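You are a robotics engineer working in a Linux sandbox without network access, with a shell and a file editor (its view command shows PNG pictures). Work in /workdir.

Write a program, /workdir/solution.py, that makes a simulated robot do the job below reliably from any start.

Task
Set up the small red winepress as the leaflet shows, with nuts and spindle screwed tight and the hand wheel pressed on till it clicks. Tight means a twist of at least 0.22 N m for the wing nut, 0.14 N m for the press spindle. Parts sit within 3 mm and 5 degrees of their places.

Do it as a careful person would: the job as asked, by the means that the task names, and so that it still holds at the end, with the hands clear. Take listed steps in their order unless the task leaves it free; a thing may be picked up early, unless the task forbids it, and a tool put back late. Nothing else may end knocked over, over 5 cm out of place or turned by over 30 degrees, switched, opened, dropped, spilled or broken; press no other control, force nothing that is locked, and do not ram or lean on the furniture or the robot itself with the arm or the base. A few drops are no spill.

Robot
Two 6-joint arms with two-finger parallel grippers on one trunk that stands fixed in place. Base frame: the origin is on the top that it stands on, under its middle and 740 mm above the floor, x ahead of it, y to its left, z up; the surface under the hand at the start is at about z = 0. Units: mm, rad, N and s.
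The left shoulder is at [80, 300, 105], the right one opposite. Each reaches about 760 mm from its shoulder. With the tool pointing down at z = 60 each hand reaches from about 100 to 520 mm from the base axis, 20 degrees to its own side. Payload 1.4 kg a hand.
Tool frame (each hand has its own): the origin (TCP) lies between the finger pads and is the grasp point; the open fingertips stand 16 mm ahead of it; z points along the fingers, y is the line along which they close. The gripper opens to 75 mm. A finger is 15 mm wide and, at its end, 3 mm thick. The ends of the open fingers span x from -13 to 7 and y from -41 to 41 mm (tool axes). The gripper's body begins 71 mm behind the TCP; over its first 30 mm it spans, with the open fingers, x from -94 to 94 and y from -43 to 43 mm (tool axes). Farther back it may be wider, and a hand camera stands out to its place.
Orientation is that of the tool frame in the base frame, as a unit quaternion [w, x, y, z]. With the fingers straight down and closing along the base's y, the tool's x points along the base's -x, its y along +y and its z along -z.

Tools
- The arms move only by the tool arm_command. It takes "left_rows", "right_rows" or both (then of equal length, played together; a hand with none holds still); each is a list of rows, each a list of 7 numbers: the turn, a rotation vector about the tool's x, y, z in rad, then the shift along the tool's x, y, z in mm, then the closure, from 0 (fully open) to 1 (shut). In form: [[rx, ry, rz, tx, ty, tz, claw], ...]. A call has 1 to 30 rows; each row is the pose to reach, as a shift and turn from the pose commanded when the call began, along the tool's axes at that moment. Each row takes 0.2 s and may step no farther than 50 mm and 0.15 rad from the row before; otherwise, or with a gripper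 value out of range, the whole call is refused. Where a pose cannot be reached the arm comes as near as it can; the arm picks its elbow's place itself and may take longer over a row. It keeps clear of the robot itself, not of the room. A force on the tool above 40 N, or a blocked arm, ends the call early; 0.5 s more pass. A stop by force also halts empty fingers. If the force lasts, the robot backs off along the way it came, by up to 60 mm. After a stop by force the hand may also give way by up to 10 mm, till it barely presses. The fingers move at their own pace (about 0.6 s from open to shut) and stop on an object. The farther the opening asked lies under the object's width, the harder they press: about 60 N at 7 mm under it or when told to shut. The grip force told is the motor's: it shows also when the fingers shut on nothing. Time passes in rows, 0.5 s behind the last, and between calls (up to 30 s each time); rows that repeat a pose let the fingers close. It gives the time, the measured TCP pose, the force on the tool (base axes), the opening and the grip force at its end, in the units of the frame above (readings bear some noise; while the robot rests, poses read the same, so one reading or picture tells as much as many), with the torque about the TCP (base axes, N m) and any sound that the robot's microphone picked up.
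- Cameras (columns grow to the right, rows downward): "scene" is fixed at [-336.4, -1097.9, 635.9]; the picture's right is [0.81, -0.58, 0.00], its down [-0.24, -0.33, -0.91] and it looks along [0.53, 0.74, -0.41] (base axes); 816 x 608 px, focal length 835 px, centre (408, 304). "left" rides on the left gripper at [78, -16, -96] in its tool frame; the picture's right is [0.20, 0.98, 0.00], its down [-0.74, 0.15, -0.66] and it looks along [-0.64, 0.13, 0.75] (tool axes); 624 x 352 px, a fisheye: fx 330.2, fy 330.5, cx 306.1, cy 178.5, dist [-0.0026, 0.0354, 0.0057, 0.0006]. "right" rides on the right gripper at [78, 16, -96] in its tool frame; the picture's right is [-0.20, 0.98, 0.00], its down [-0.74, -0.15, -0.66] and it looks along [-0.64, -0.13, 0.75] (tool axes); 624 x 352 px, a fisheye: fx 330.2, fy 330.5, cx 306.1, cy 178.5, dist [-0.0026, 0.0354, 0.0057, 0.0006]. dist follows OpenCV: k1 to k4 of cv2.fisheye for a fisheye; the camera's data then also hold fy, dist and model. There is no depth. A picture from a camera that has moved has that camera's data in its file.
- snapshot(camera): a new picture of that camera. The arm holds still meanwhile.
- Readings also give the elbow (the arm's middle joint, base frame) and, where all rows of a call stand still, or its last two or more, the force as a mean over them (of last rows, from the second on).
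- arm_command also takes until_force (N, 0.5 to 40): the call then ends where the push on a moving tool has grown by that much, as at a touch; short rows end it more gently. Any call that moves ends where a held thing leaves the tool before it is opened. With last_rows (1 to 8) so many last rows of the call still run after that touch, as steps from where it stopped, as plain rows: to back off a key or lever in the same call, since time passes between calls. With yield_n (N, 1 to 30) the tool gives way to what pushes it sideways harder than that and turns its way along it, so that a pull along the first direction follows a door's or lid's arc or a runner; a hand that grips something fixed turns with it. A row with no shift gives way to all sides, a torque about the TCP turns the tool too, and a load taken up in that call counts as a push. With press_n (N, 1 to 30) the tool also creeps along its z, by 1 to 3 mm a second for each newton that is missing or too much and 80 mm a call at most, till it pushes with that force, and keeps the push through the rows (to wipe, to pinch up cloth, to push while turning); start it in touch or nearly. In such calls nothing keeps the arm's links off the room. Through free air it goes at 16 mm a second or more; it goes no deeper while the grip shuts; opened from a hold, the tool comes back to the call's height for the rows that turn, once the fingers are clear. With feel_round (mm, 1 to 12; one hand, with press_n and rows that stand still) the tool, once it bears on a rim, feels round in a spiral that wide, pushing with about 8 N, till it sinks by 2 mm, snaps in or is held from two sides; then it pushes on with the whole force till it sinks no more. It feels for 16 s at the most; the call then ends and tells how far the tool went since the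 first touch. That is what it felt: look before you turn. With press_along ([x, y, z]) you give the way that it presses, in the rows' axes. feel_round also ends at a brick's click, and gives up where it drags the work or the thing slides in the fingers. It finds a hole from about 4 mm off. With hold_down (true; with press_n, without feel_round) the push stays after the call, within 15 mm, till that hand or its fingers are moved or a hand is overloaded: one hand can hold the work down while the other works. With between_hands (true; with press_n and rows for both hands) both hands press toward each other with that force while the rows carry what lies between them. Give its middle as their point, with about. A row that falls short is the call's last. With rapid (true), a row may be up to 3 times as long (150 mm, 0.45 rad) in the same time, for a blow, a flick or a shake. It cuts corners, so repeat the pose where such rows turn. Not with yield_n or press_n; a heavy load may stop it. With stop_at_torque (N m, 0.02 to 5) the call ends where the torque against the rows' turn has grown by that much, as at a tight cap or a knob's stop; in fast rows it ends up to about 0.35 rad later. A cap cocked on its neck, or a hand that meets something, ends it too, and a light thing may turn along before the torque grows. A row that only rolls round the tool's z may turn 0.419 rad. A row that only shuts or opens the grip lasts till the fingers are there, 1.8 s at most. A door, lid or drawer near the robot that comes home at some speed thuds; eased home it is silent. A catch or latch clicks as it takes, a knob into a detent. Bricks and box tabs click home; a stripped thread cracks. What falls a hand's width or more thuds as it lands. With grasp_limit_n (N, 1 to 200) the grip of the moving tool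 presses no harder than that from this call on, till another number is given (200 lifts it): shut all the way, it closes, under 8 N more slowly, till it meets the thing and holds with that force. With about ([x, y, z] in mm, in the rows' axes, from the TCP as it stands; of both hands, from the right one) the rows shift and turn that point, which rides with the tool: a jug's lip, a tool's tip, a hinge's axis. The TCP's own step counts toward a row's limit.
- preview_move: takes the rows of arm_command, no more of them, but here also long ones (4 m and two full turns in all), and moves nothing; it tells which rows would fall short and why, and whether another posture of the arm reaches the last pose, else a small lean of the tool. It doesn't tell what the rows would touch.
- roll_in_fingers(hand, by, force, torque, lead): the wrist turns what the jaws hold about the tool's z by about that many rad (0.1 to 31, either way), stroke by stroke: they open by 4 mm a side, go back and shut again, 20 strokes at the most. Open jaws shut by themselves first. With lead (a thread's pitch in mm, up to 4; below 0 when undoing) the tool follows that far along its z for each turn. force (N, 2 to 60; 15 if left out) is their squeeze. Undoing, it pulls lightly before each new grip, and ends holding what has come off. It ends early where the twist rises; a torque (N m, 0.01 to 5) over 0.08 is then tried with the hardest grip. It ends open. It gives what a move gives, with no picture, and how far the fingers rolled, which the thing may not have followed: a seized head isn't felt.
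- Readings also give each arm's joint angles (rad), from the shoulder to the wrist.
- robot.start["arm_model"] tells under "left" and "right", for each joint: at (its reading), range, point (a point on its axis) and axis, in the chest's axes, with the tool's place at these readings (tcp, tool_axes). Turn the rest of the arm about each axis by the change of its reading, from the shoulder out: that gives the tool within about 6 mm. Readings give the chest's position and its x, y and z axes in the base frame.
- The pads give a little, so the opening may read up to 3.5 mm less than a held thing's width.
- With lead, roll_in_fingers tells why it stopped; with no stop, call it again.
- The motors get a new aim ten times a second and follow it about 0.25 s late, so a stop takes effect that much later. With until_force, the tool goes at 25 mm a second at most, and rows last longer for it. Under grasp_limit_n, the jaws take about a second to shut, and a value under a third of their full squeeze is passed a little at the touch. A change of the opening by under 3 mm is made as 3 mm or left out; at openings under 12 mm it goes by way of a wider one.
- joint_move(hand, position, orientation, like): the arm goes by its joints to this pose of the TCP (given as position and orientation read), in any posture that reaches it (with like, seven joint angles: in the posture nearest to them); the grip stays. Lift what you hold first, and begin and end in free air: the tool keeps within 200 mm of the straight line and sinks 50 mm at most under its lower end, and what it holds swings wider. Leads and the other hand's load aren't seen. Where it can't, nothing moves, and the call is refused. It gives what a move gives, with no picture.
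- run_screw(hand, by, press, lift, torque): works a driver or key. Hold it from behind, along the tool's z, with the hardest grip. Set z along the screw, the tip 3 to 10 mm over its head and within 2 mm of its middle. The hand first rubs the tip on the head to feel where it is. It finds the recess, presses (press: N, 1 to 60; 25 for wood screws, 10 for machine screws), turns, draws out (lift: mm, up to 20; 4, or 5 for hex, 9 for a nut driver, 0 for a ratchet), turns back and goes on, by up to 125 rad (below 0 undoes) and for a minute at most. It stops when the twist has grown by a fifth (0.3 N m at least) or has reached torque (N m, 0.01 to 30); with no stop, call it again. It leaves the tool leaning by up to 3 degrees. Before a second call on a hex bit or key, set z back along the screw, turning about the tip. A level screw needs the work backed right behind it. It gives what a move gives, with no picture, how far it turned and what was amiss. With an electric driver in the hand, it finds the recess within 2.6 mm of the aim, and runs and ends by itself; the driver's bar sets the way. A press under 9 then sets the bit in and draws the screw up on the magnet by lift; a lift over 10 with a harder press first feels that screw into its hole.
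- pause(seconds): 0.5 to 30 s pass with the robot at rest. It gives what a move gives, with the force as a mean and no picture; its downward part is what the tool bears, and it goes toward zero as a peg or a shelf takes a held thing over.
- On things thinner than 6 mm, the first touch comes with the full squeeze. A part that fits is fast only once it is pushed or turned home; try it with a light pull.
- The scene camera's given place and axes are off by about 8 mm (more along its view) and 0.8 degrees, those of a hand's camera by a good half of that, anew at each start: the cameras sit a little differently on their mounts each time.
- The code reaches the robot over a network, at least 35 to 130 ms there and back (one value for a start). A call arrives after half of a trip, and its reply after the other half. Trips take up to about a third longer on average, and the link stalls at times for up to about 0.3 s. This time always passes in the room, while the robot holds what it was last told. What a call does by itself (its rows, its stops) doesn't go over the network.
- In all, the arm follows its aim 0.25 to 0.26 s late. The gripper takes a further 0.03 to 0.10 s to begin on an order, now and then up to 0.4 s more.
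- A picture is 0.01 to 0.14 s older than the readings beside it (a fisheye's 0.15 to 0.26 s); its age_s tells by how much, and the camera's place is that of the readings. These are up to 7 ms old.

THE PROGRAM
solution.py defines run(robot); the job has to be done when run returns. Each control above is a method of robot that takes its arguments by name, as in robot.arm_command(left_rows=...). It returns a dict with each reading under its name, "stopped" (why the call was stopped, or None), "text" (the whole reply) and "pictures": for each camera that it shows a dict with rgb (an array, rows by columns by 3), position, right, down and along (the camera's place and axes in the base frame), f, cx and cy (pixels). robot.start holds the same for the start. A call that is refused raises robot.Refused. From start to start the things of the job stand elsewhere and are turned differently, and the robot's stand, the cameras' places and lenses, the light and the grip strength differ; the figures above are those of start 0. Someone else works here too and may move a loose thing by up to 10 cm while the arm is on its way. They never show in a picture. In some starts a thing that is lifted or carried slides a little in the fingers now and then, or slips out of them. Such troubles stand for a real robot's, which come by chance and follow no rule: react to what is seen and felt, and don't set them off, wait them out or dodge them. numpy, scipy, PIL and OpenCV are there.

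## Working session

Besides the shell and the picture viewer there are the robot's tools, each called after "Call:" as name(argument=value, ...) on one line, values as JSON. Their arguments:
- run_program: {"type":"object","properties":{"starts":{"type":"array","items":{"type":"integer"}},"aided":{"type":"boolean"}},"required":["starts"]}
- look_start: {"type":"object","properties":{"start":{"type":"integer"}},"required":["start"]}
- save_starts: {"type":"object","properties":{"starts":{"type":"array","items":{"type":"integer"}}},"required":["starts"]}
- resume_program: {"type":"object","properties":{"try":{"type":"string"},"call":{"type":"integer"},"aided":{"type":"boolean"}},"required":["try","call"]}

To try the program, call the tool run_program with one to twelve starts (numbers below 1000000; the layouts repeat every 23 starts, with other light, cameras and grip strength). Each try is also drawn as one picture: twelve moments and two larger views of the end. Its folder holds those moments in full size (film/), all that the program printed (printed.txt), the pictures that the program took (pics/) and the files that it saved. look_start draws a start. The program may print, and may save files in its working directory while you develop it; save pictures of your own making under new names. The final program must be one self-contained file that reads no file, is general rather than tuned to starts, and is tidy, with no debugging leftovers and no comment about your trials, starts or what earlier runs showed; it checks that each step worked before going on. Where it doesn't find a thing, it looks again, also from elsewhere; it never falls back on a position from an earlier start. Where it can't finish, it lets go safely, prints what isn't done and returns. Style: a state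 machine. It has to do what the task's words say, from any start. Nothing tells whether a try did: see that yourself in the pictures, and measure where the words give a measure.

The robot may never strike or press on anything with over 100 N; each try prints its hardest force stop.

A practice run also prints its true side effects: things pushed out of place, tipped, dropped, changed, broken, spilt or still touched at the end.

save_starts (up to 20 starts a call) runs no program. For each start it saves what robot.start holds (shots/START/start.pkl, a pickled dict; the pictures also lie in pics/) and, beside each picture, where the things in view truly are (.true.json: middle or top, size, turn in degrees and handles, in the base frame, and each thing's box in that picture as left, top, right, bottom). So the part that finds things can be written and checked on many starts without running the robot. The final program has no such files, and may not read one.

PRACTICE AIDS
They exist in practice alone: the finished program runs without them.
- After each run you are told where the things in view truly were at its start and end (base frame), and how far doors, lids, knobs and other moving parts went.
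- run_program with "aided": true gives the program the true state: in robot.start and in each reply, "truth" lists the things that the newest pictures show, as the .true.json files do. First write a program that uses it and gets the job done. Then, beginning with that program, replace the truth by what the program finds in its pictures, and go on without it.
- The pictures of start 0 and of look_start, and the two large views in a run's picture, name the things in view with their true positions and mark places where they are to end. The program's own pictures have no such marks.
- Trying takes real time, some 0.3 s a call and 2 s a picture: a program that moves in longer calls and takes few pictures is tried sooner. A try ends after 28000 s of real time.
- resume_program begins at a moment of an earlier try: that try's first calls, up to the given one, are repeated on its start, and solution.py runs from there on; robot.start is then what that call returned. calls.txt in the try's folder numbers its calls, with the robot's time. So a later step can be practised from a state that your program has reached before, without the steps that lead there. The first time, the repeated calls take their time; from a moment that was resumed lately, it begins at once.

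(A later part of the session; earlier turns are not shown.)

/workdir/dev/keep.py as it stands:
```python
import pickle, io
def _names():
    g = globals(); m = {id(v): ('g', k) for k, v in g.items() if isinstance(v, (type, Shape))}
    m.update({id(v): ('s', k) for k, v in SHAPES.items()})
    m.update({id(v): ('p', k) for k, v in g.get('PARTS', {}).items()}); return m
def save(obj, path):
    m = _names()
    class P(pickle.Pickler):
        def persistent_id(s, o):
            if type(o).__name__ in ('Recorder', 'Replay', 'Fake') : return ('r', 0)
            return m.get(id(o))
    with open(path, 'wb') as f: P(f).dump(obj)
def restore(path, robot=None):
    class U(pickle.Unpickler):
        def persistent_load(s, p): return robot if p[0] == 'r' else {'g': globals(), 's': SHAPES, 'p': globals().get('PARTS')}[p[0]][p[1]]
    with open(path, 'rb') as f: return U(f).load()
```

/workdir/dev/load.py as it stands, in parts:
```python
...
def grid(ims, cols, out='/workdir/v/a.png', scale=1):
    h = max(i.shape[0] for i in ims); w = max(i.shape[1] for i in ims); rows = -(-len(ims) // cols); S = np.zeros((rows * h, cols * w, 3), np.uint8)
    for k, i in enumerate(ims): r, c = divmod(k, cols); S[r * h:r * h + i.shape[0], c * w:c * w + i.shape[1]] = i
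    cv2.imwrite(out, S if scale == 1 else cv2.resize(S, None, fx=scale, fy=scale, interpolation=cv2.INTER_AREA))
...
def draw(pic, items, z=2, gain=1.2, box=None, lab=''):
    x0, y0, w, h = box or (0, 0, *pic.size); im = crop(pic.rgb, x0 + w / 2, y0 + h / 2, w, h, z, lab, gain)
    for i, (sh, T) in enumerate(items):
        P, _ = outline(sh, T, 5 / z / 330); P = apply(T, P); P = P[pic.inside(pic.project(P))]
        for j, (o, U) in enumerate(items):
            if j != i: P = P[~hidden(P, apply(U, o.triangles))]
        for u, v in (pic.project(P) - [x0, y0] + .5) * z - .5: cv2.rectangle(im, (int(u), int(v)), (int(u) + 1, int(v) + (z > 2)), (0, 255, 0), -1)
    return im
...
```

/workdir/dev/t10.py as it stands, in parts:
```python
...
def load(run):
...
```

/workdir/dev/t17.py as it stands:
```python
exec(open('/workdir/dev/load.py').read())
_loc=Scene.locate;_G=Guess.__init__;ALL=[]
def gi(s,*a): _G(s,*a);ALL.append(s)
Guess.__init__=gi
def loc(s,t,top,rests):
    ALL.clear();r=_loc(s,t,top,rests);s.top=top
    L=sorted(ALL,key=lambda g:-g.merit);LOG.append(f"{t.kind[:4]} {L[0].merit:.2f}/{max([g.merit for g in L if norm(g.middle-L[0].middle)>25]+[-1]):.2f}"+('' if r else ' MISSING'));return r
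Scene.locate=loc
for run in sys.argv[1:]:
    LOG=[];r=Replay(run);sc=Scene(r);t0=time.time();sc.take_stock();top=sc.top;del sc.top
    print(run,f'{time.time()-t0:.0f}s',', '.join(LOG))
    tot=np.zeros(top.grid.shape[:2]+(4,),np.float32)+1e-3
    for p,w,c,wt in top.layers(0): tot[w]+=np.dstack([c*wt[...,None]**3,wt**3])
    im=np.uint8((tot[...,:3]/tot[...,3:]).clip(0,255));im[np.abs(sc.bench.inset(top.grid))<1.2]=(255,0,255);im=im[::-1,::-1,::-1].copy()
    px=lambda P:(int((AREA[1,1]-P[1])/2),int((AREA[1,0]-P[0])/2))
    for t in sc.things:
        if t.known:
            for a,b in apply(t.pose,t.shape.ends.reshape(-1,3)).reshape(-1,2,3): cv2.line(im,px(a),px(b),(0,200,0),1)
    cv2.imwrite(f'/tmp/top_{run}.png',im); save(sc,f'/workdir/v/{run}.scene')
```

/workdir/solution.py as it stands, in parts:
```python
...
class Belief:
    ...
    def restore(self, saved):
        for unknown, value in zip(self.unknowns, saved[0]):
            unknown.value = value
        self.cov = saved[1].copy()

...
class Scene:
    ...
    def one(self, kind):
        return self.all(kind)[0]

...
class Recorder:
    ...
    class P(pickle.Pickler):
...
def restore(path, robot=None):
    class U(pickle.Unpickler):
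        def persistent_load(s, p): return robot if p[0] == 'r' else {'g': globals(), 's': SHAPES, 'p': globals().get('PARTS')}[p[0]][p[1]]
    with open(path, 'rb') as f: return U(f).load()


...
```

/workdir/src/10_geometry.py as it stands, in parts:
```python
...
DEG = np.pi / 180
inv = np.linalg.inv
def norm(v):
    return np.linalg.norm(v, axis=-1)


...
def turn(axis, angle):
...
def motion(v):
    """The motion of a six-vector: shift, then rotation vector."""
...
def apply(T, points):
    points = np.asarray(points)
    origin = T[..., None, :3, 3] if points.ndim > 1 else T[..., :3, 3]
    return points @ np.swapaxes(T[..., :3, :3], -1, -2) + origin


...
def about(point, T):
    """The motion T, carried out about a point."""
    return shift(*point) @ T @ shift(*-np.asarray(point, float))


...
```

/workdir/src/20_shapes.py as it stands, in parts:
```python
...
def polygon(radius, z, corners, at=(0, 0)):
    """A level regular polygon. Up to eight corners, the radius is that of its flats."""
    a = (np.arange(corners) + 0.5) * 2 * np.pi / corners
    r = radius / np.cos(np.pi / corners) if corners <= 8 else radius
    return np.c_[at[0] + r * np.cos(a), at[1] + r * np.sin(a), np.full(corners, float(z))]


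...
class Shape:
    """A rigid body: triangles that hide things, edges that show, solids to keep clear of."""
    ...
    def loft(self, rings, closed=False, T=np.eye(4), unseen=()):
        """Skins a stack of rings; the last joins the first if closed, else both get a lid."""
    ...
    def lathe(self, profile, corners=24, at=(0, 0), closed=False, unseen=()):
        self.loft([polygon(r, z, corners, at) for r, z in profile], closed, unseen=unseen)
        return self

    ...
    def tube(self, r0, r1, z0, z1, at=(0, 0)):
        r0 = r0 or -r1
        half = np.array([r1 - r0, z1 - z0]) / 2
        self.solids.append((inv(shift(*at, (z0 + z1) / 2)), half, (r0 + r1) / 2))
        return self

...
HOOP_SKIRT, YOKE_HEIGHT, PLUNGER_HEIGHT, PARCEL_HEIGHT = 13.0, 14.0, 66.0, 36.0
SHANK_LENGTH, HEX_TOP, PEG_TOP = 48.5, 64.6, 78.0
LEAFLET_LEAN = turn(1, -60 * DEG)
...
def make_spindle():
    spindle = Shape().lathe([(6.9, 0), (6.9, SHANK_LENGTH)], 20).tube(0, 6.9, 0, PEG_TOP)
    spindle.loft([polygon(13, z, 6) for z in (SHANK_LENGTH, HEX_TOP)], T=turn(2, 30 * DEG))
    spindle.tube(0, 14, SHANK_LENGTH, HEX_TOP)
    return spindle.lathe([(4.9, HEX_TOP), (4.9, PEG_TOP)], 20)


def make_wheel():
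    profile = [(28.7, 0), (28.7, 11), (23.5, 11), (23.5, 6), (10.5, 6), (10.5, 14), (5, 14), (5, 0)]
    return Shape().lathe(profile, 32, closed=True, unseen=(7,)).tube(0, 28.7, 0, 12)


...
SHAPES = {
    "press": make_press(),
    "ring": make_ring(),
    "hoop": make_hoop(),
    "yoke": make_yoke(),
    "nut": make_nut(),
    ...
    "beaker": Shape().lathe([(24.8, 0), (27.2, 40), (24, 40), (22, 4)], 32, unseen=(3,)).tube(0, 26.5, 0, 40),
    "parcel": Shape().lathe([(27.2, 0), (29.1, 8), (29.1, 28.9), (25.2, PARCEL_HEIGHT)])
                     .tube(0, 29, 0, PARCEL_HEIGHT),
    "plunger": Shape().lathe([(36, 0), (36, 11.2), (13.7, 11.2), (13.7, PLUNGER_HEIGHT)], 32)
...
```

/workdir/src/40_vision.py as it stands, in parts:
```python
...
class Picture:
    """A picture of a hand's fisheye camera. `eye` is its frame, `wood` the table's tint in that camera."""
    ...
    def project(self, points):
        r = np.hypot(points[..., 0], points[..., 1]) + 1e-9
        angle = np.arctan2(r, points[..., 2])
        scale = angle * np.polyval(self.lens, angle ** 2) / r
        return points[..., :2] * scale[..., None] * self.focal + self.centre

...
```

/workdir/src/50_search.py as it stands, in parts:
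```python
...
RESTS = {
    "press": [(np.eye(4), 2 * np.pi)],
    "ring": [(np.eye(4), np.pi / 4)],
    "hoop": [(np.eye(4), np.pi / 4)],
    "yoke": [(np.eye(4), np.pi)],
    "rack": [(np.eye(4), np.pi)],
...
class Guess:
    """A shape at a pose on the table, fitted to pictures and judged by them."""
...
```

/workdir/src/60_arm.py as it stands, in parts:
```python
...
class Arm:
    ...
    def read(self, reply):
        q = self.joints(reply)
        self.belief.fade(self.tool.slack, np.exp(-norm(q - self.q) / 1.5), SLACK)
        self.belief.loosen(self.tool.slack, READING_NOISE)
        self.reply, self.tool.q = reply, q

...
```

Call:
run_program(starts=[21,10,2,40,6,15], aided=true)

```text
start 21: the program ran to its end; ended at 131 s after 53 calls; force stops 0; side effects: none; picture: runs/014_start21/film.png
truly, at the start (base frame, mm): juice beaker middle [498.0, -231.0, 20.0], turned 143.0 degrees; stave ring middle [136.0, -51.0, 11.0], turned 178.0 degrees; oak stave middle [255.0, 282.0, 51.0], turned -92.0 degrees; oak stave middle [253.0, 239.0, 51.0], turned -92.0 degrees; oak stave middle [252.0, 197.0, 51.0], turned -92.0 degrees; oak stave middle [250.0, 154.0, 51.0], turned -92.0 degrees; oak stave middle [313.0, 280.0, 51.0], turned -92.0 degrees; oak stave middle [311.0, 237.0, 51.0], turned -92.0 degrees; oak stave middle [310.0, 194.0, 51.0], turned -92.0 degrees; oak stave middle [308.0, 151.0, 51.0], turned -92.0 degrees; basket hoop middle [555.0, 162.0, 9.0], turned -123.0 degrees; pomace parcel middle [174.0, -362.0, 18.0], turned -114.0 degrees; oak plunger middle [369.0, -359.0, 33.0], turned -126.0 degrees; press yoke middle [412.0, 12.0, 7.0], turned -170.0 degrees; wing nut middle [468.0, -562.0, 9.0], turned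 -7.0 degrees; wing nut middle [209.0, -458.0, 9.0], turned -30.0 degrees
truly, at the end (base frame, mm): juice beaker middle [498.0, -231.0, 20.0], turned 143.0 degrees; stave ring middle [136.0, -51.0, 11.0], turned 178.0 degrees; oak stave middle [255.0, 282.0, 51.0], turned -92.0 degrees; oak stave middle [253.0, 239.0, 51.0], turned -92.0 degrees; oak stave middle [252.0, 197.0, 51.0], turned -92.0 degrees; oak stave middle [250.0, 154.0, 51.0], turned -92.0 degrees; oak stave middle [313.0, 280.0, 51.0], turned -92.0 degrees; oak stave middle [311.0, 237.0, 51.0], turned -92.0 degrees; oak stave middle [310.0, 194.0, 51.0], turned -92.0 degrees; oak stave middle [308.0, 151.0, 51.0], turned -92.0 degrees; basket hoop middle [555.0, 162.0, 9.0], turned -123.0 degrees; pomace parcel middle [174.0, -362.0, 18.0], turned -114.0 degrees; oak plunger middle [369.0, -359.0, 33.0], turned -126.0 degrees; press yoke middle [412.0, 12.0, 7.0], turned -170.0 degrees; wing nut middle [468.0, -562.0, 9.0], turned -7.0 degrees; wing nut middle [209.0, -458.0, 9.0], turned -30.0 degrees
no view spindle 75
no view spindle 55
no view spindle 55

start 10: the program ran to its end; ended at 149 s after 60 calls; force stops 0; side effects: none; picture: runs/014_start10/film.png
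truly, at the start (base frame, mm): juice beaker middle [195.0, -371.0, 20.0], turned 115.0 degrees; stave ring middle [458.0, 171.0, 11.0], turned -81.0 degrees; oak stave middle [214.0, 306.0, 51.0], turned -119.0 degrees; oak stave middle [193.0, 268.0, 51.0], turned -119.0 degrees; oak stave middle [172.0, 230.0, 51.0], turned -119.0 degrees; oak stave middle [152.0, 193.0, 51.0], turned -119.0 degrees; oak stave middle [265.0, 277.0, 51.0], turned -119.0 degrees; oak stave middle [244.0, 240.0, 51.0], turned -119.0 degrees; oak stave middle [223.0, 202.0, 51.0], turned -119.0 degrees; oak stave middle [202.0, 165.0, 51.0], turned -119.0 degrees; basket hoop middle [603.0, 296.0, 9.0], turned 95.0 degrees; pomace parcel middle [578.0, -373.0, 18.0], turned 51.0 degrees; oak plunger middle [397.0, -303.0, 33.0], turned -40.0 degrees; press yoke middle [350.0, 50.0, 7.0], turned -178.0 degrees; wing nut middle [479.0, -418.0, 9.0], turned 151.0 degrees; wing nut middle [478.0, -116.0, 9.0], turned -173.0 degrees
truly, at the end (base frame, mm): juice beaker middle [195.0, -371.0, 20.0], turned 115.0 degrees; stave ring middle [458.0, 171.0, 11.0], turned -81.0 degrees; oak stave middle [214.0, 306.0, 51.0], turned -119.0 degrees; oak stave middle [193.0, 268.0, 51.0], turned -119.0 degrees; oak stave middle [172.0, 230.0, 51.0], turned -119.0 degrees; oak stave middle [152.0, 193.0, 51.0], turned -119.0 degrees; oak stave middle [265.0, 277.0, 51.0], turned -119.0 degrees; oak stave middle [244.0, 240.0, 51.0], turned -119.0 degrees; oak stave middle [223.0, 202.0, 51.0], turned -119.0 degrees; oak stave middle [202.0, 165.0, 51.0], turned -119.0 degrees; basket hoop middle [603.0, 296.0, 9.0], turned 95.0 degrees; pomace parcel middle [578.0, -373.0, 18.0], turned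 51.0 degrees; oak plunger middle [397.0, -303.0, 33.0], turned -40.0 degrees; press yoke middle [350.0, 50.0, 7.0], turned -178.0 degrees; wing nut middle [479.0, -418.0, 9.0], turned 151.0 degrees; wing nut middle [478.0, -116.0, 9.0], turned -173.0 degrees

start 2: the program ran to its end; ended at 153 s after 61 calls; force stops 0; side effects: none; picture: runs/014_start2/film.png
truly, at the start (base frame, mm): juice beaker middle [490.0, 313.0, 20.0], turned -6.0 degrees; stave ring middle [395.0, 537.0, 11.0], turned -90.0 degrees; oak stave middle [214.0, 676.0, 51.0], turned -93.0 degrees; oak stave middle [211.0, 633.0, 51.0], turned -93.0 degrees; oak stave middle [209.0, 590.0, 51.0], turned -93.0 degrees; oak stave middle [207.0, 547.0, 51.0], turned -93.0 degrees; oak stave middle [272.0, 673.0, 51.0], turned -93.0 degrees; oak stave middle [269.0, 630.0, 51.0], turned -93.0 degrees; oak stave middle [267.0, 587.0, 51.0], turned -93.0 degrees; oak stave middle [265.0, 544.0, 51.0], turned -93.0 degrees; basket hoop middle [632.0, 621.0, 9.0], turned 3.0 degrees; pomace parcel middle [579.0, -34.0, 18.0], turned 17.0 degrees; oak plunger middle [493.0, 121.0, 33.0], turned 167.0 degrees; press yoke middle [354.0, 420.0, 7.0], turned 16.0 degrees; wing nut middle [478.0, -177.0, 9.0], turned -36.0 degrees; wing nut middle [258.0, 33.0, 9.0], turned -124.0 degrees
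truly, at the end (base frame, mm): juice beaker middle [490.0, 313.0, 20.0], turned -6.0 degrees; stave ring middle [395.0, 537.0, 11.0], turned -90.0 degrees; oak stave middle [214.0, 676.0, 51.0], turned -93.0 degrees; oak stave middle [211.0, 633.0, 51.0], turned -93.0 degrees; oak stave middle [209.0, 590.0, 51.0], turned -93.0 degrees; oak stave middle [207.0, 547.0, 51.0], turned -93.0 degrees; oak stave middle [272.0, 673.0, 51.0], turned -93.0 degrees; oak stave middle [269.0, 630.0, 51.0], turned -93.0 degrees; oak stave middle [267.0, 587.0, 51.0], turned -93.0 degrees; oak stave middle [265.0, 544.0, 51.0], turned -93.0 degrees; basket hoop middle [632.0, 621.0, 9.0], turned 3.0 degrees; pomace parcel middle [579.0, -34.0, 18.0], turned 17.0 degrees; oak plunger middle [493.0, 121.0, 33.0], turned 167.0 degrees; wing nut middle [478.0, -177.0, 9.0], turned -36.0 degrees; wing nut middle [258.0, 33.0, 9.0], turned -124.0 degrees; press spindle middle [415.0, -97.0, 12.0], turned -93.0 degrees

start 40: the program ran to its end; ended at 145 s after 59 calls; force stops 0; side effects: none; picture: runs/014_start40/film.png
truly, at the start (base frame, mm): juice beaker middle [158.0, -212.0, 20.0], turned 173.0 degrees; stave ring middle [451.0, 184.0, 11.0], turned -66.0 degrees; oak stave middle [170.0, 267.0, 51.0], turned -55.0 degrees; oak stave middle [195.0, 231.0, 51.0], turned -55.0 degrees; oak stave middle [219.0, 196.0, 51.0], turned -55.0 degrees; oak stave middle [244.0, 161.0, 51.0], turned -55.0 degrees; oak stave middle [218.0, 300.0, 51.0], turned -55.0 degrees; oak stave middle [243.0, 264.0, 51.0], turned -55.0 degrees; oak stave middle [267.0, 229.0, 51.0], turned -55.0 degrees; oak stave middle [292.0, 194.0, 51.0], turned -55.0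 degrees; basket hoop middle [501.0, 359.0, 9.0], turned -152.0 degrees; pomace parcel middle [232.0, -397.0, 18.0], turned 19.0 degrees; oak plunger middle [518.0, -508.0, 33.0], turned 80.0 degrees; press yoke middle [217.0, 58.0, 7.0], turned 3.0 degrees; wing nut middle [491.0, -126.0, 9.0], turned 159.0 degrees; wing nut middle [459.0, -375.0, 9.0], turned 60.0 degrees
truly, at the end (base frame, mm): juice beaker middle [158.0, -212.0, 20.0], turned 173.0 degrees; stave ring middle [451.0, 184.0, 11.0], turned -66.0 degrees; oak stave middle [170.0, 267.0, 51.0], turned -55.0 degrees; oak stave middle [195.0, 231.0, 51.0], turned -55.0 degrees; oak stave middle [219.0, 196.0, 51.0], turned -55.0 degrees; oak stave middle [244.0, 161.0, 51.0], turned -55.0 degrees; oak stave middle [218.0, 300.0, 51.0], turned -55.0 degrees; oak stave middle [243.0, 264.0, 51.0], turned -55.0 degrees; oak stave middle [267.0, 229.0, 51.0], turned -55.0 degrees; oak stave middle [292.0, 194.0, 51.0], turned -55.0 degrees; basket hoop middle [501.0, 359.0, 9.0], turned -152.0 degrees; pomace parcel middle [232.0, -397.0, 18.0], turned 19.0 degrees; oak plunger middle [518.0, -508.0, 33.0], turned 80.0 degrees; press yoke middle [217.0, 58.0, 7.0], turned 3.0 degrees; wing nut middle [491.0, -126.0, 9.0], turned 159.0 degrees; wing nut middle [459.0, -375.0, 9.0], turned 60.0 degrees

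start 6: the program ran to its end; ended at 145 s after 59 calls; force stops 0; side effects: none; picture: runs/014_start6/film.png
truly, at the start (base frame, mm): juice beaker middle [478.0, -249.0, 20.0], turned 90.0 degrees; stave ring middle [562.0, 134.0, 11.0], turned -96.0 degrees; oak stave middle [225.0, 268.0, 51.0], turned -91.0 degrees; oak stave middle [225.0, 225.0, 51.0], turned -91.0 degrees; oak stave middle [224.0, 182.0, 51.0], turned -91.0 degrees; oak stave middle [224.0, 139.0, 51.0], turned -91.0 degrees; oak stave middle [283.0, 267.0, 51.0], turned -91.0 degrees; oak stave middle [283.0, 224.0, 51.0], turned -91.0 degrees; oak stave middle [282.0, 181.0, 51.0], turned -91.0 degrees; oak stave middle [282.0, 138.0, 51.0], turned -91.0 degrees; basket hoop middle [410.0, 184.0, 9.0], turned 179.0 degrees; pomace parcel middle [164.0, -254.0, 18.0], turned 5.0 degrees; oak plunger middle [413.0, -365.0, 33.0], turned -80.0 degrees; press yoke middle [313.0, 44.0, 7.0], turned -180.0 degrees; wing nut middle [121.0, -400.0, 9.0], turned -130.0 degrees; wing nut middle [255.0, -535.0, 9.0], turned 85.0 degrees
truly, at the end (base frame, mm): juice beaker middle [478.0, -249.0, 20.0], turned 90.0 degrees; stave ring middle [562.0, 134.0, 11.0], turned -96.0 degrees; oak stave middle [225.0, 268.0, 51.0], turned -91.0 degrees; oak stave middle [225.0, 225.0, 51.0], turned -91.0 degrees; oak stave middle [224.0, 182.0, 51.0], turned -91.0 degrees; oak stave middle [224.0, 139.0, 51.0], turned -91.0 degrees; oak stave middle [283.0, 267.0, 51.0], turned -91.0 degrees; oak stave middle [283.0, 224.0, 51.0], turned -91.0 degrees; oak stave middle [282.0, 181.0, 51.0], turned -91.0 degrees; oak stave middle [282.0, 138.0, 51.0], turned -91.0 degrees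; basket hoop middle [410.0, 184.0, 9.0], turned 179.0 degrees; pomace parcel middle [164.0, -254.0, 18.0], turned 5.0 degrees; oak plunger middle [413.0, -365.0, 33.0], turned -80.0 degrees; press yoke middle [313.0, 44.0, 7.0], turned -180.0 degrees; wing nut middle [121.0, -400.0, 9.0], turned -130.0 degrees; wing nut middle [255.0, -535.0, 9.0], turned 85.0 degrees

start 15: the program ran to its end; ended at 132 s after 53 calls; force stops 0; side effects: none; picture: runs/014_start15/film.png
truly, at the start (base frame, mm): juice beaker middle [133.0, 114.0, 20.0], turned 43.0 degrees; stave ring middle [493.0, 540.0, 11.0], turned -111.0 degrees; oak stave middle [295.0, 633.0, 51.0], turned -89.0 degrees; oak stave middle [295.0, 590.0, 51.0], turned -89.0 degrees; oak stave middle [295.0, 547.0, 51.0], turned -89.0 degrees; oak stave middle [296.0, 504.0, 51.0], turned -89.0 degrees; oak stave middle [353.0, 634.0, 51.0], turned -89.0 degrees; oak stave middle [353.0, 591.0, 51.0], turned -89.0 degrees; oak stave middle [353.0, 548.0, 51.0], turned -89.0 degrees; oak stave middle [354.0, 505.0, 51.0], turned -89.0 degrees; basket hoop middle [513.0, 734.0, 9.0], turned -39.0 degrees; pomace parcel middle [172.0, -35.0, 18.0], turned 89.0 degrees; oak plunger middle [294.0, -77.0, 33.0], turned -172.0 degrees; press yoke middle [170.0, 525.0, 7.0], turned 130.0 degrees; wing nut middle [471.0, 138.0, 9.0], turned 138.0 degrees; wing nut middle [285.0, 18.0, 9.0], turned 167.0 degrees
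truly, at the end (base frame, mm): juice beaker middle [133.0, 114.0, 20.0], turned 43.0 degrees; stave ring middle [493.0, 540.0, 11.0], turned -111.0 degrees; oak stave middle [295.0, 633.0, 51.0], turned -89.0 degrees; oak stave middle [295.0, 590.0, 51.0], turned -89.0 degrees; oak stave middle [295.0, 547.0, 51.0], turned -89.0 degrees; oak stave middle [296.0, 504.0, 51.0], turned -89.0 degrees; oak stave middle [353.0, 634.0, 51.0], turned -89.0 degrees; oak stave middle [353.0, 591.0, 51.0], turned -89.0 degrees; oak stave middle [353.0, 548.0, 51.0], turned -89.0 degrees; basket hoop middle [513.0, 734.0, 9.0], turned -39.0 degrees; pomace parcel middle [172.0, -35.0, 18.0], turned 89.0 degrees; oak plunger middle [294.0, -77.0, 33.0], turned -172.0 degrees; press yoke middle [170.0, 525.0, 7.0], turned 130.0 degrees; wing nut middle [471.0, 138.0, 9.0], turned 138.0 degrees; wing nut middle [285.0, 18.0, 9.0], turned 167.0 degrees; press spindle middle [637.0, -18.0, 12.0], turned 88.0 degrees
no view spindle 75
no view spindle 55
no view spindle 55
```

```bash
cd /workdir && export OMP_NUM_THREADS=1 OPENBLAS_NUM_THREADS=1 && grep -h "spindle" runs/014_start*/dev.txt | cut -c1-130; cat > dev/t23.py <<'E'
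exec(open('/workdir/dev/load.py').read())
import types
def pics(run):
    for kind,rgb,f,c,lens,eye,pose,loc,wood in pickle.load(open(f'/workdir/runs/{run}/close.pkl','rb')):
        p=Picture(dict(rgb=rgb,f=f[0],fy=f[1],cx=c[0],cy=c[1],dist=lens[:4][::-1]),types.SimpleNamespace(pose=eye,local=types.SimpleNamespace(value=loc)),75,wood);yield kind,p,pose
if __name__=='__main__':
  ims=[]
  for run in sys.argv[1:]:
    for kind,p,pose in pics(run):
        if kind!='spindle': continue
        T=inv(p.eye.pose)@pose;uv=p.project(apply(T,SHAPES[kind].middle));ims.append(draw(p,[(SHAPES[kind],T)],2.5,1.2,(uv[0]-85,uv[1]-70,170,140),run[4:]))
  grid(ims,3,'/workdir/v/b.png')
E
python3 dev/t23.py 014_start10 014_start2 014_start40 014_start6
```

```text
[49]  examine spindle sup 0.39 moved (0.4 0.1 -0.5 | -0.0 0.1 0.0) tool (-0.3 -0.5 -2.5 | -0.5 -0.1 0.1)
[49] spindle 0.39264897675091676 [ 580.03 -281.14   11.49] None
[51]  examine spindle sup 0.31 moved (0.1 -0.0 0.0 | 0.0 -0.7 -0.1) tool (0.5 0.8 -1.2 | -0.2 0.1 -0.0)
[51] spindle 0.30644586061194945 [ 579.98 -280.71   11.49] None
[54]  examine spindle sup 0.31 moved (-0.9 0.1 -0.6 | 0.0 0.4 0.0) tool (-0.5 -0.0 -1.3 | -0.1 0.3 -0.4)
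[54] spindle 0.314893466906201 [ 580.55 -280.02   11.5 ] None
[49]  examine spindle sup 0.29 moved (-1.4 -0.0 0.3 | -0.0 -0.1 -0.0) tool (0.9 -0.3 -0.3 | 0.1 -0.1 -0.1)
[49] spindle 0.2876470560350789 [416.67 -98.76  11.5 ] None
[51]  examine spindle sup 0.39 moved (-0.2 0.0 -0.2 | 0.0 0.2 0.0) tool (1.3 0.9 0.5 | -0.1 0.2 -0.0)
[51] spindle 0.38893483880192586 [416.9  -98.73  11.49] None
[54]  examine spindle sup 0.34 moved (-0.4 -0.1 0.5 | -0.0 -0.0 -0.0) tool (0.7 1.4 -0.4 | -0.2 0.4 -0.1)
[54] spindle 0.3395030619330919 [416.44 -98.28  11.5 ] None
[49]  examine spindle sup 0.19 moved (-0.2 -0.0 0.2 | 0.0 -0.3 -0.0) tool (1.0 0.0 -1.2 | 0.1 0.1 -0.1)
[49] spindle 0.18996920661689584 [ 333.06 -310.41   11.5 ] None
[51]  examine spindle sup 0.22 moved (-0.8 0.0 -0.4 | -0.0 -3.4 -0.4) tool (1.2 1.7 0.4 | -0.6 0.1 0.1)
[51] spindle 0.221370225341417 [ 334.5  -307.63   11.5 ] None
[53]  examine spindle sup 0.23 moved (1.0 0.1 -0.5 | -0.1 -2.7 -0.3) tool (3.0 -0.7 0.0 | 0.1 0.6 -0.1)
[53] spindle 0.23172154470190529 [ 335.4  -307.03   11.56] None
[49]  examine spindle sup 0.42 moved (0.3 -0.0 0.1 | 0.0 -0.5 -0.1) tool (-0.2 -0.1 -0.8 | 0.2 -0.2 -0.0)
[49] spindle 0.42393581412775705 [ 298.52 -385.14   11.5 ] None
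[51]  examine spindle sup 0.39 moved (-3.6 -0.0 0.2 | -0.0 -1.8 -0.2) tool (2.1 0.7 -0.0 | -0.3 0.1 -0.4)
[51] spindle 0.38627826571129475 [ 303.26 -385.73   11.5 ] None
[53]  examine spindle sup 0.16 moved (4.3 -0.3 3.0 | 0.1 -1.3 -0.2) tool (2.7 0.5 -0.4 | -0.1 0.4 -0.2)
[53] spindle 0.15652751880251892 [ 300.44 -382.15   11.46] None
```

View /workdir/v/b.png

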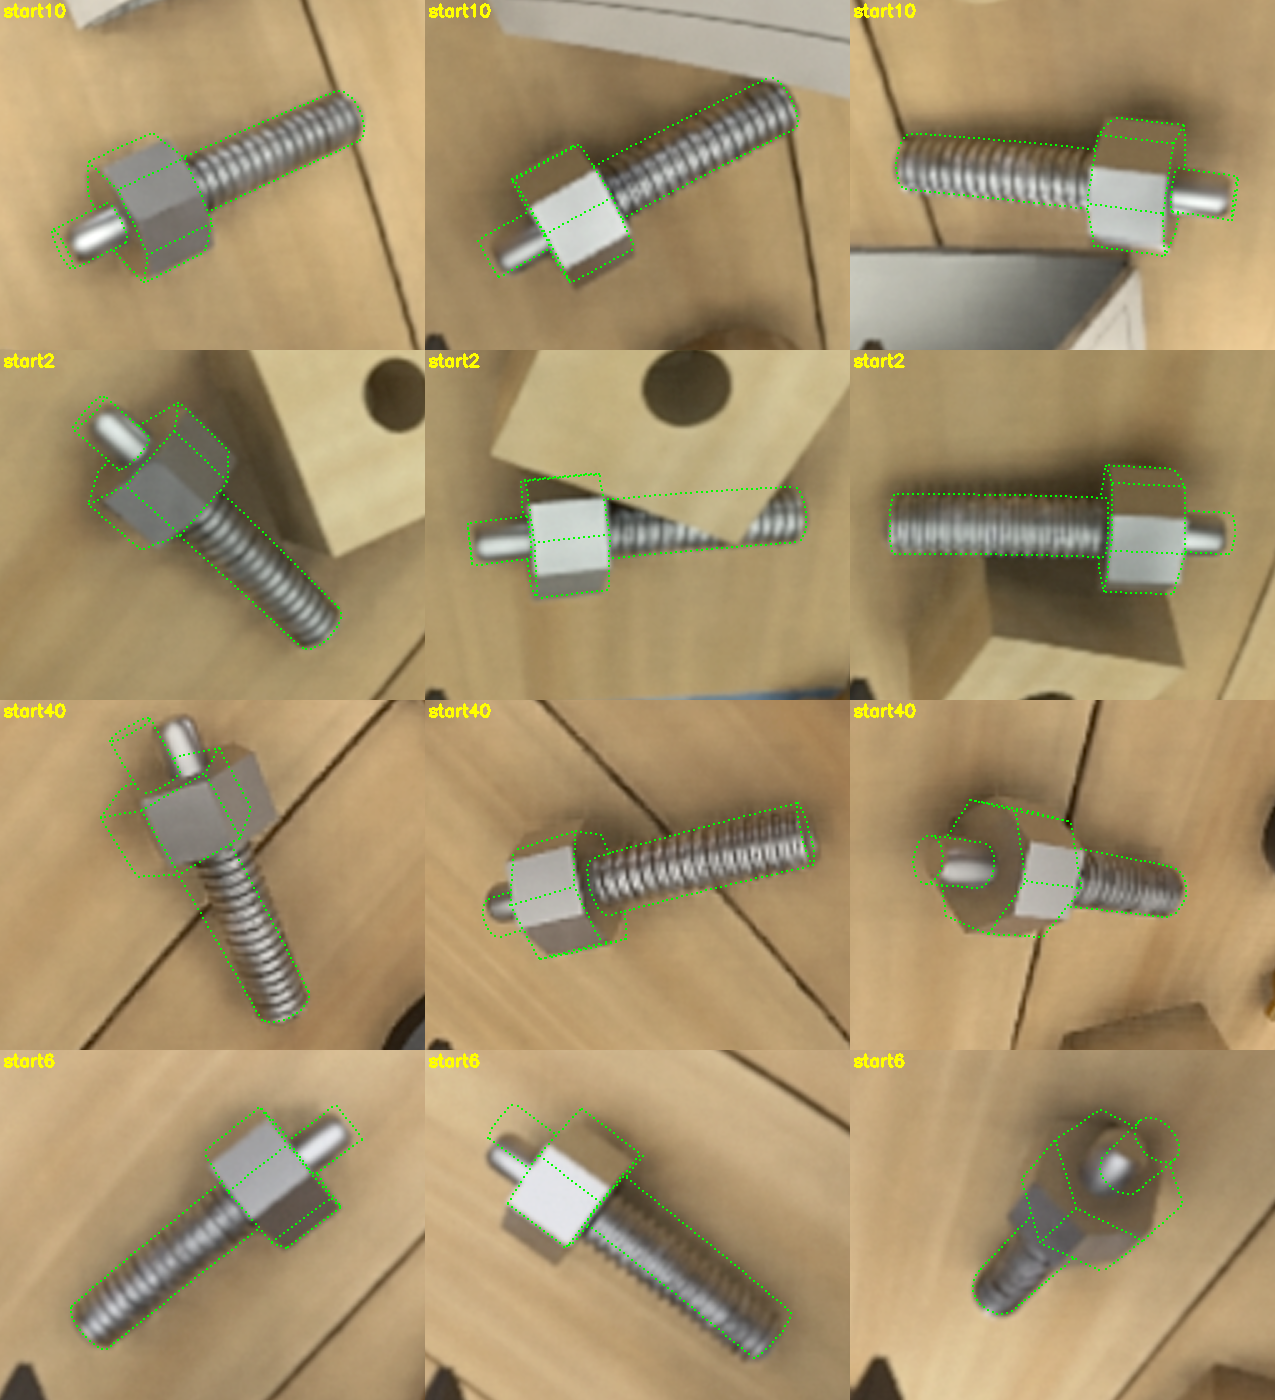

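```bash
cd /workdir && export OMP_NUM_THREADS=1 OPENBLAS_NUM_THREADS=1 && grep -n "spindle" src/*.py | cut -c1-220; python3 - <<'E'
exec(open('/workdir/dev/load.py').read())
print(RESTS['spindle'][0][0]); s=SHAPES['spindle'];P=s.ends.reshape(-1,3);print(np.unique(P[norm(P[:,:2])>12].round(1),axis=0))
E
```

```text
src/20_shapes.py:159:def make_spindle():
src/20_shapes.py:160:    spindle = Shape().lathe([(6.9, 0), (6.9, SHANK_LENGTH)], 20).tube(0, 6.9, 0, PEG_TOP)
src/20_shapes.py:161:    spindle.loft([polygon(13, z, 6) for z in (SHANK_LENGTH, HEX_TOP)], T=turn(2, 30 * DEG))
src/20_shapes.py:162:    spindle.tube(0, 14, SHANK_LENGTH, HEX_TOP)
src/20_shapes.py:163:    return spindle.lathe([(4.9, HEX_TOP), (4.9, PEG_TOP)], 20)
src/20_shapes.py:185:    "spindle": make_spindle(),
src/50_search.py:22:    "spindle": [(shift(z=11.5) @ turn(0, 83 * DEG) @ shift(z=-39), 2 * np.pi)],
src/50_search.py:35:    "spindle": ((-0.22, -0.42, -0.25), (0.1, 0.16, 0.3)),
src/70_scene.py:12:FINDING_ORDER = ("press", "ring", "hoop", "yoke", "rack", "block", "plunger", "wheel", "beaker", "parcel", "spindle", "nut")
src/80_plans.py:56:    "spindle": Part("yoke", [shift(z=-5)], screwing(25, 19), spins(2), [((0, 0, 56.5), 0, 30, 10)], turns=ROUND,
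src/80_plans.py:58:    "wheel": Part("spindle", [shift(z=HEX_TOP)], descent(19, 8), ROUND, [((0, 0, 8), 0, 57.4, 12)]),
[[ 1.    0.    0.    0.  ]
 [ 0.    0.12 -0.99 38.71]
 [ 0.    0.99  0.12  6.75]
 [ 0.    0.    0.    1.  ]]
[[-15.   -0.   48.5]
 [-15.   -0.   64.6]
 [ -7.5 -13.   48.5]
 [ -7.5 -13.   64.6]
 [ -7.5  13.   48.5]
 [ -7.5  13.   64.6]
 [  7.5 -13.   48.5]
 [  7.5 -13.   64.6]
 [  7.5  13.   48.5]
 [  7.5  13.   64.6]
 [ 15.   -0.   48.5]
 [ 15.   -0.   64.6]]
```

```bash
cd /workdir && export OMP_NUM_THREADS=1 OPENBLAS_NUM_THREADS=1 && python3 - <<'E'
exec(open('/workdir/dev/load.py').read())
print(pickle.load(open('/workdir/runs/014_start10/close.pkl','rb'))[0][6])
print(restore('/workdir/v/008_start10.scene').one('spindle').pose)
E
grep -n "RESTS" solution.py | cut -c1-200; grep -n '"spindle": \[' solution.py; ls -la src
```

```text
[[   0.06    0.12   -0.99  618.66]
 [  -1.      0.01   -0.06 -278.68]
 [   0.      0.99    0.12    6.74]
 [   0.      0.      0.      1.  ]]
[[   0.06    0.12   -0.99  618.23]
 [  -1.      0.01   -0.06 -277.62]
 [   0.      0.99    0.12    6.74]
 [   0.      0.      0.      1.  ]]
805:RESTS = {
1319:                self.locate(thing, top, RESTS[kind][:1])
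817:    "spindle": [(shift(z=11.5) @ turn(0, 83 * DEG) @ shift(z=-39), 2 * np.pi)],
total 104
drwxr-xr-x  2 agent agent  4096 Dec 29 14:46 .
drwxr-xr-x 10 agent agent  4096 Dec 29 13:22 ..
-rw-r--r--  1 agent agent  5219 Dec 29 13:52 10_geometry.py
-rw-r--r--  1 agent agent 10978 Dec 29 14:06 20_shapes.py
-rw-r--r--  1 agent agent  5913 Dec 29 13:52 30_belief.py
-rw-r--r--  1 agent agent 11455 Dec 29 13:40 40_vision.py
-rw-r--r--  1 agent agent 12198 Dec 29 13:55 50_search.py
-rw-r--r--  1 agent agent  8070 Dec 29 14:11 60_arm.py
-rw-r--r--  1 agent agent 10023 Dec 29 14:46 70_scene.py
-rw-r--r--  1 agent agent  7174 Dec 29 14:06 75_paths.py
-rw-r--r--  1 agent agent  8940 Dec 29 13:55 80_plans.py
-rw-r--r--  1 agent agent  3101 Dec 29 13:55 85_hands.py
```

```bash
cd /workdir && export OMP_NUM_THREADS=1 OPENBLAS_NUM_THREADS=1 && cat > dev/t24.py <<'E'
exec(open('/workdir/dev/t23.py').read().replace("__name__=='__main__'","0"))
data=[(run,p,pose) for run in ('014_start10','014_start2','014_start40','014_start6') for k,p,pose in pics(run) if k=='spindle']
def mk(roll=0,rs=6.9,l=48.5,hx=13,ht=64.6,rp=4.9,top=78):
    s=Shape().lathe([(rs,0),(rs,l)],20);s.loft([polygon(hx,z,6) for z in (l,ht)],T=turn(2,roll*DEG));return s.lathe([(rp,ht),(rp,top)],20)
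def fit(sh,p,pose,starts):
    best=(0,pose)
    for st in starts:
        g=Guess('spindle',sh,about(apply(pose,sh.middle),motion(st))@pose,[p],{p:[p.gripper]})
        if g.support>best[0]: best=(g.support,g.pose)
    return best
ST=[[x,y,0,0,0,a] for x,y in ((0,0),(3,0),(-3,0),(0,3),(0,-3)) for a in (-.08,0,.08)]
for roll in (0,15,30,45):
    R=[fit(mk(roll),p,pose,ST) for _,p,pose in data];print(roll,np.array([r[0] for r in R]),np.mean([r[0] for r in R]))
    if roll==0: R0=R
P=dict(roll=0,rs=6.9,l=48.5,hx=13,ht=64.6,rp=4.9,top=78)
for it in range(2):
  for k in ('rp','rs','hx','l','ht','top'):
    vals=P[k]+np.array([-1,-.6,-.3,0,.3,.6,1]);sc=[np.mean([fit(mk(**{**P,k:v}),p,r[1],[np.zeros(6)])[0] for (_,p,_),r in zip(data,R0)]) for v in vals];P[k]=vals[np.argmax(sc)];print(k,np.round(P[k],1),np.array(sc))
sh=mk(**P);ims=[]
for (run,p,_),r in zip(data,R0):
    s,pose=fit(sh,p,r[1],ST);T=inv(p.eye.pose)@pose;uv=p.project(apply(T,sh.middle));ims.append(draw(p,[(sh,T)],2.2,1.2,(uv[0]-75,uv[1]-60,150,120),f'{run[4:]} {s:.2f}'))
grid(ims,3,'/workdir/v/b.png')
E
python3 dev/t24.py
```

```text
0 [0.52 0.47 0.43 0.41 0.42 0.44 0.48 0.43 0.51 0.49 0.48 0.41] 0.4571366097524159
15 [0.34 0.36 0.3  0.28 0.34 0.34 0.34 0.26 0.28 0.4  0.34 0.21] 0.314827196602176
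30 [0.36 0.34 0.3  0.27 0.3  0.31 0.36 0.22 0.23 0.38 0.37 0.2 ] 0.30263440093222765
45 [0.36 0.36 0.32 0.27 0.27 0.31 0.33 0.28 0.26 0.37 0.36 0.22] 0.30854487370029043
rp 4.9 [0.44 0.44 0.45 0.45 0.45 0.44 0.43]
rs 6.6 [0.41 0.44 0.45 0.45 0.42 0.39 0.38]
hx 13.0 [0.35 0.38 0.42 0.45 0.44 0.4  0.34]
l 48.5 [0.42 0.44 0.45 0.45 0.45 0.43 0.41]
ht 64.6 [0.41 0.43 0.45 0.45 0.45 0.44 0.42]
top 77.0 [0.46 0.46 0.46 0.45 0.45 0.45 0.45]
rp 3.9 [0.46 0.46 0.46 0.46 0.46 0.45 0.44]
rs 6.6 [0.41 0.43 0.45 0.46 0.46 0.43 0.39]
hx 13.0 [0.36 0.39 0.43 0.46 0.45 0.41 0.36]
l 48.2 [0.42 0.45 0.46 0.46 0.46 0.45 0.42]
ht 64.3 [0.43 0.46 0.47 0.46 0.45 0.43 0.4 ]
top 76.0 [0.48 0.47 0.47 0.47 0.46 0.45 0.45]
```

View /workdir/v/b.png

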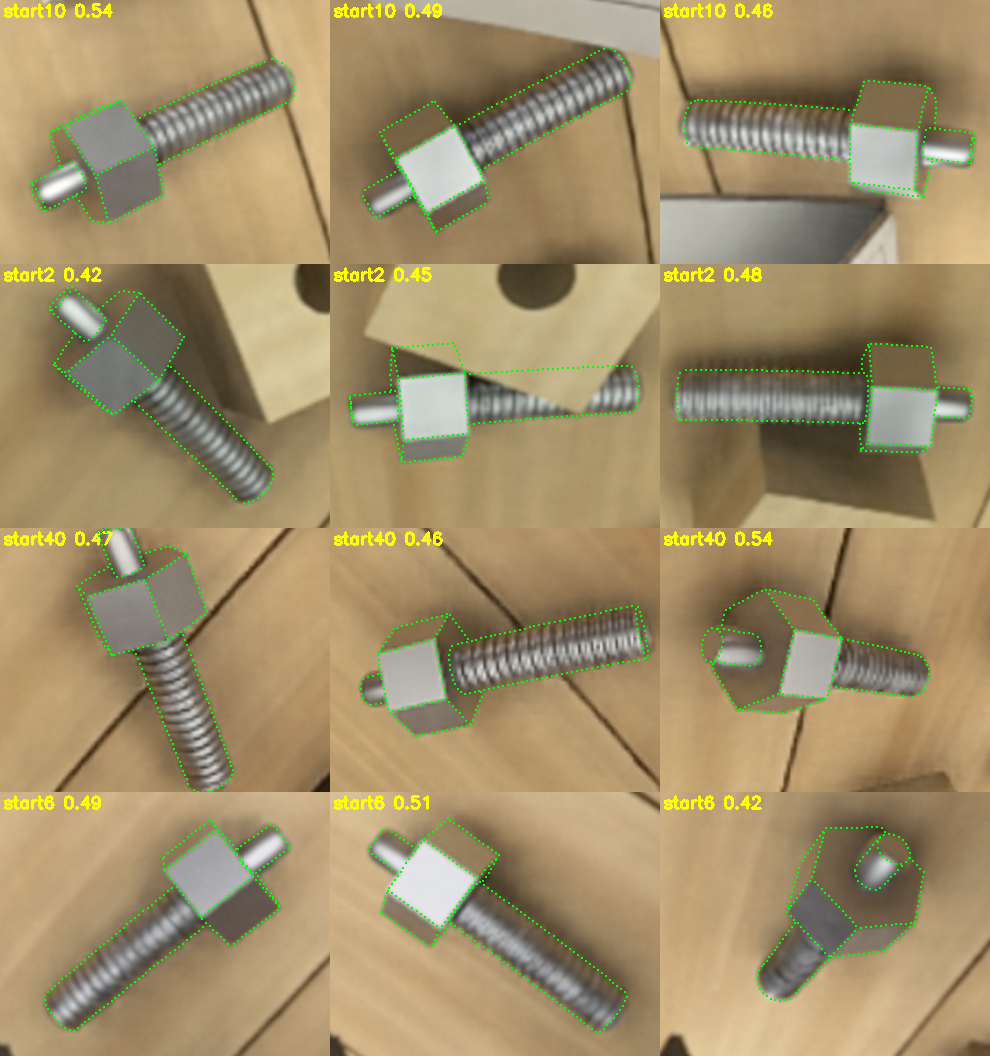

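```bash
cd /workdir && export OMP_NUM_THREADS=1 OPENBLAS_NUM_THREADS=1 && python3 - <<'E'
import re
p='src/20_shapes.py';s=open(p).read()
a=s.index('def make_spindle');b=s.index('def make_wheel')
s=s[:a]+'''def make_spindle():
    spindle = Shape().lathe([(6.6, 0), (6.6, SHANK_LENGTH)], 20).tube(0, 7, 0, PEG_TOP)
    spindle.lathe([(13, SHANK_LENGTH), (13, HEX_TOP)], 6).tube(0, 14, SHANK_LENGTH, HEX_TOP)
    return spindle.lathe([(4, HEX_TOP), (4, PEG_TOP - 1)], 20)


'''+s[b:]
s=s.replace('SHANK_LENGTH, HEX_TOP, PEG_TOP = 48.5, 64.6, 78.0','SHANK_LENGTH, HEX_TOP, PEG_TOP = 48.3, 64.3, 78.0')
s=s.replace('[(27.2, 0), (29.1, 8), (29.1, 28.9), (25.2, PARCEL_HEIGHT)])\n                     .tube','[(27.2, 0), (29.1, 8), (29.1, 28.9), (25.4, 35.6), (25, 35.9), (24, PARCEL_HEIGHT)])\n                     .tube')
open(p,'w').write(s)
E
(python3 dev/t17.py 008_start1 008_start13 008_start14 014_start2 014_start15 > /tmp/a.txt 2>&1 & python3 dev/t17.py 008_start10 008_start21 008_start40 014_start6 014_start21 > /tmp/b.txt 2>&1; wait; cat /tmp/a.txt /tmp/b.txt | sed 's/pres.*beak/beak/')
```

```text
008_start1 23s beak 0.53/0.17, parc 0.33/0.14, spin 0.40/0.15, nut 0.47/0.36, nut 0.36/0.05
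008_start13 23s beak 0.67/0.19, parc 0.36/0.12, spin 0.32/0.19, nut 0.38/0.34, nut 0.34/0.14
008_start14 23s beak 0.43/0.20, parc 0.42/0.16, spin 0.37/0.14, nut 0.43/0.30, nut 0.30/0.07
014_start2 23s beak 0.38/0.16, parc 0.29/0.13, spin 0.33/0.19, nut 0.45/0.44, nut 0.44/0.11
014_start15 23s beak 0.56/0.15, parc 0.24/0.13, spin 0.35/0.15, nut 0.46/0.39, nut 0.39/0.08
008_start10 22s beak 0.45/0.23, parc 0.37/0.16, spin 0.38/0.16, nut 0.40/0.16, nut 0.16/0.16
008_start21 23s beak 0.44/0.24, parc 0.34/0.15, spin 0.44/0.15, nut 0.53/0.48, nut 0.48/0.15
008_start40 23s beak 0.50/0.22, parc 0.29/0.15, spin 0.36/0.21, nut 0.49/0.35, nut 0.35/0.13
014_start6 22s beak 0.32/0.20, parc 0.36/0.12, spin 0.48/0.08, nut 0.39/0.38, nut 0.38/0.14
014_start21 22s beak 0.41/0.20, parc 0.39/0.15, spin 0.43/0.16, nut 0.51/0.49, nut 0.49/0.21
```

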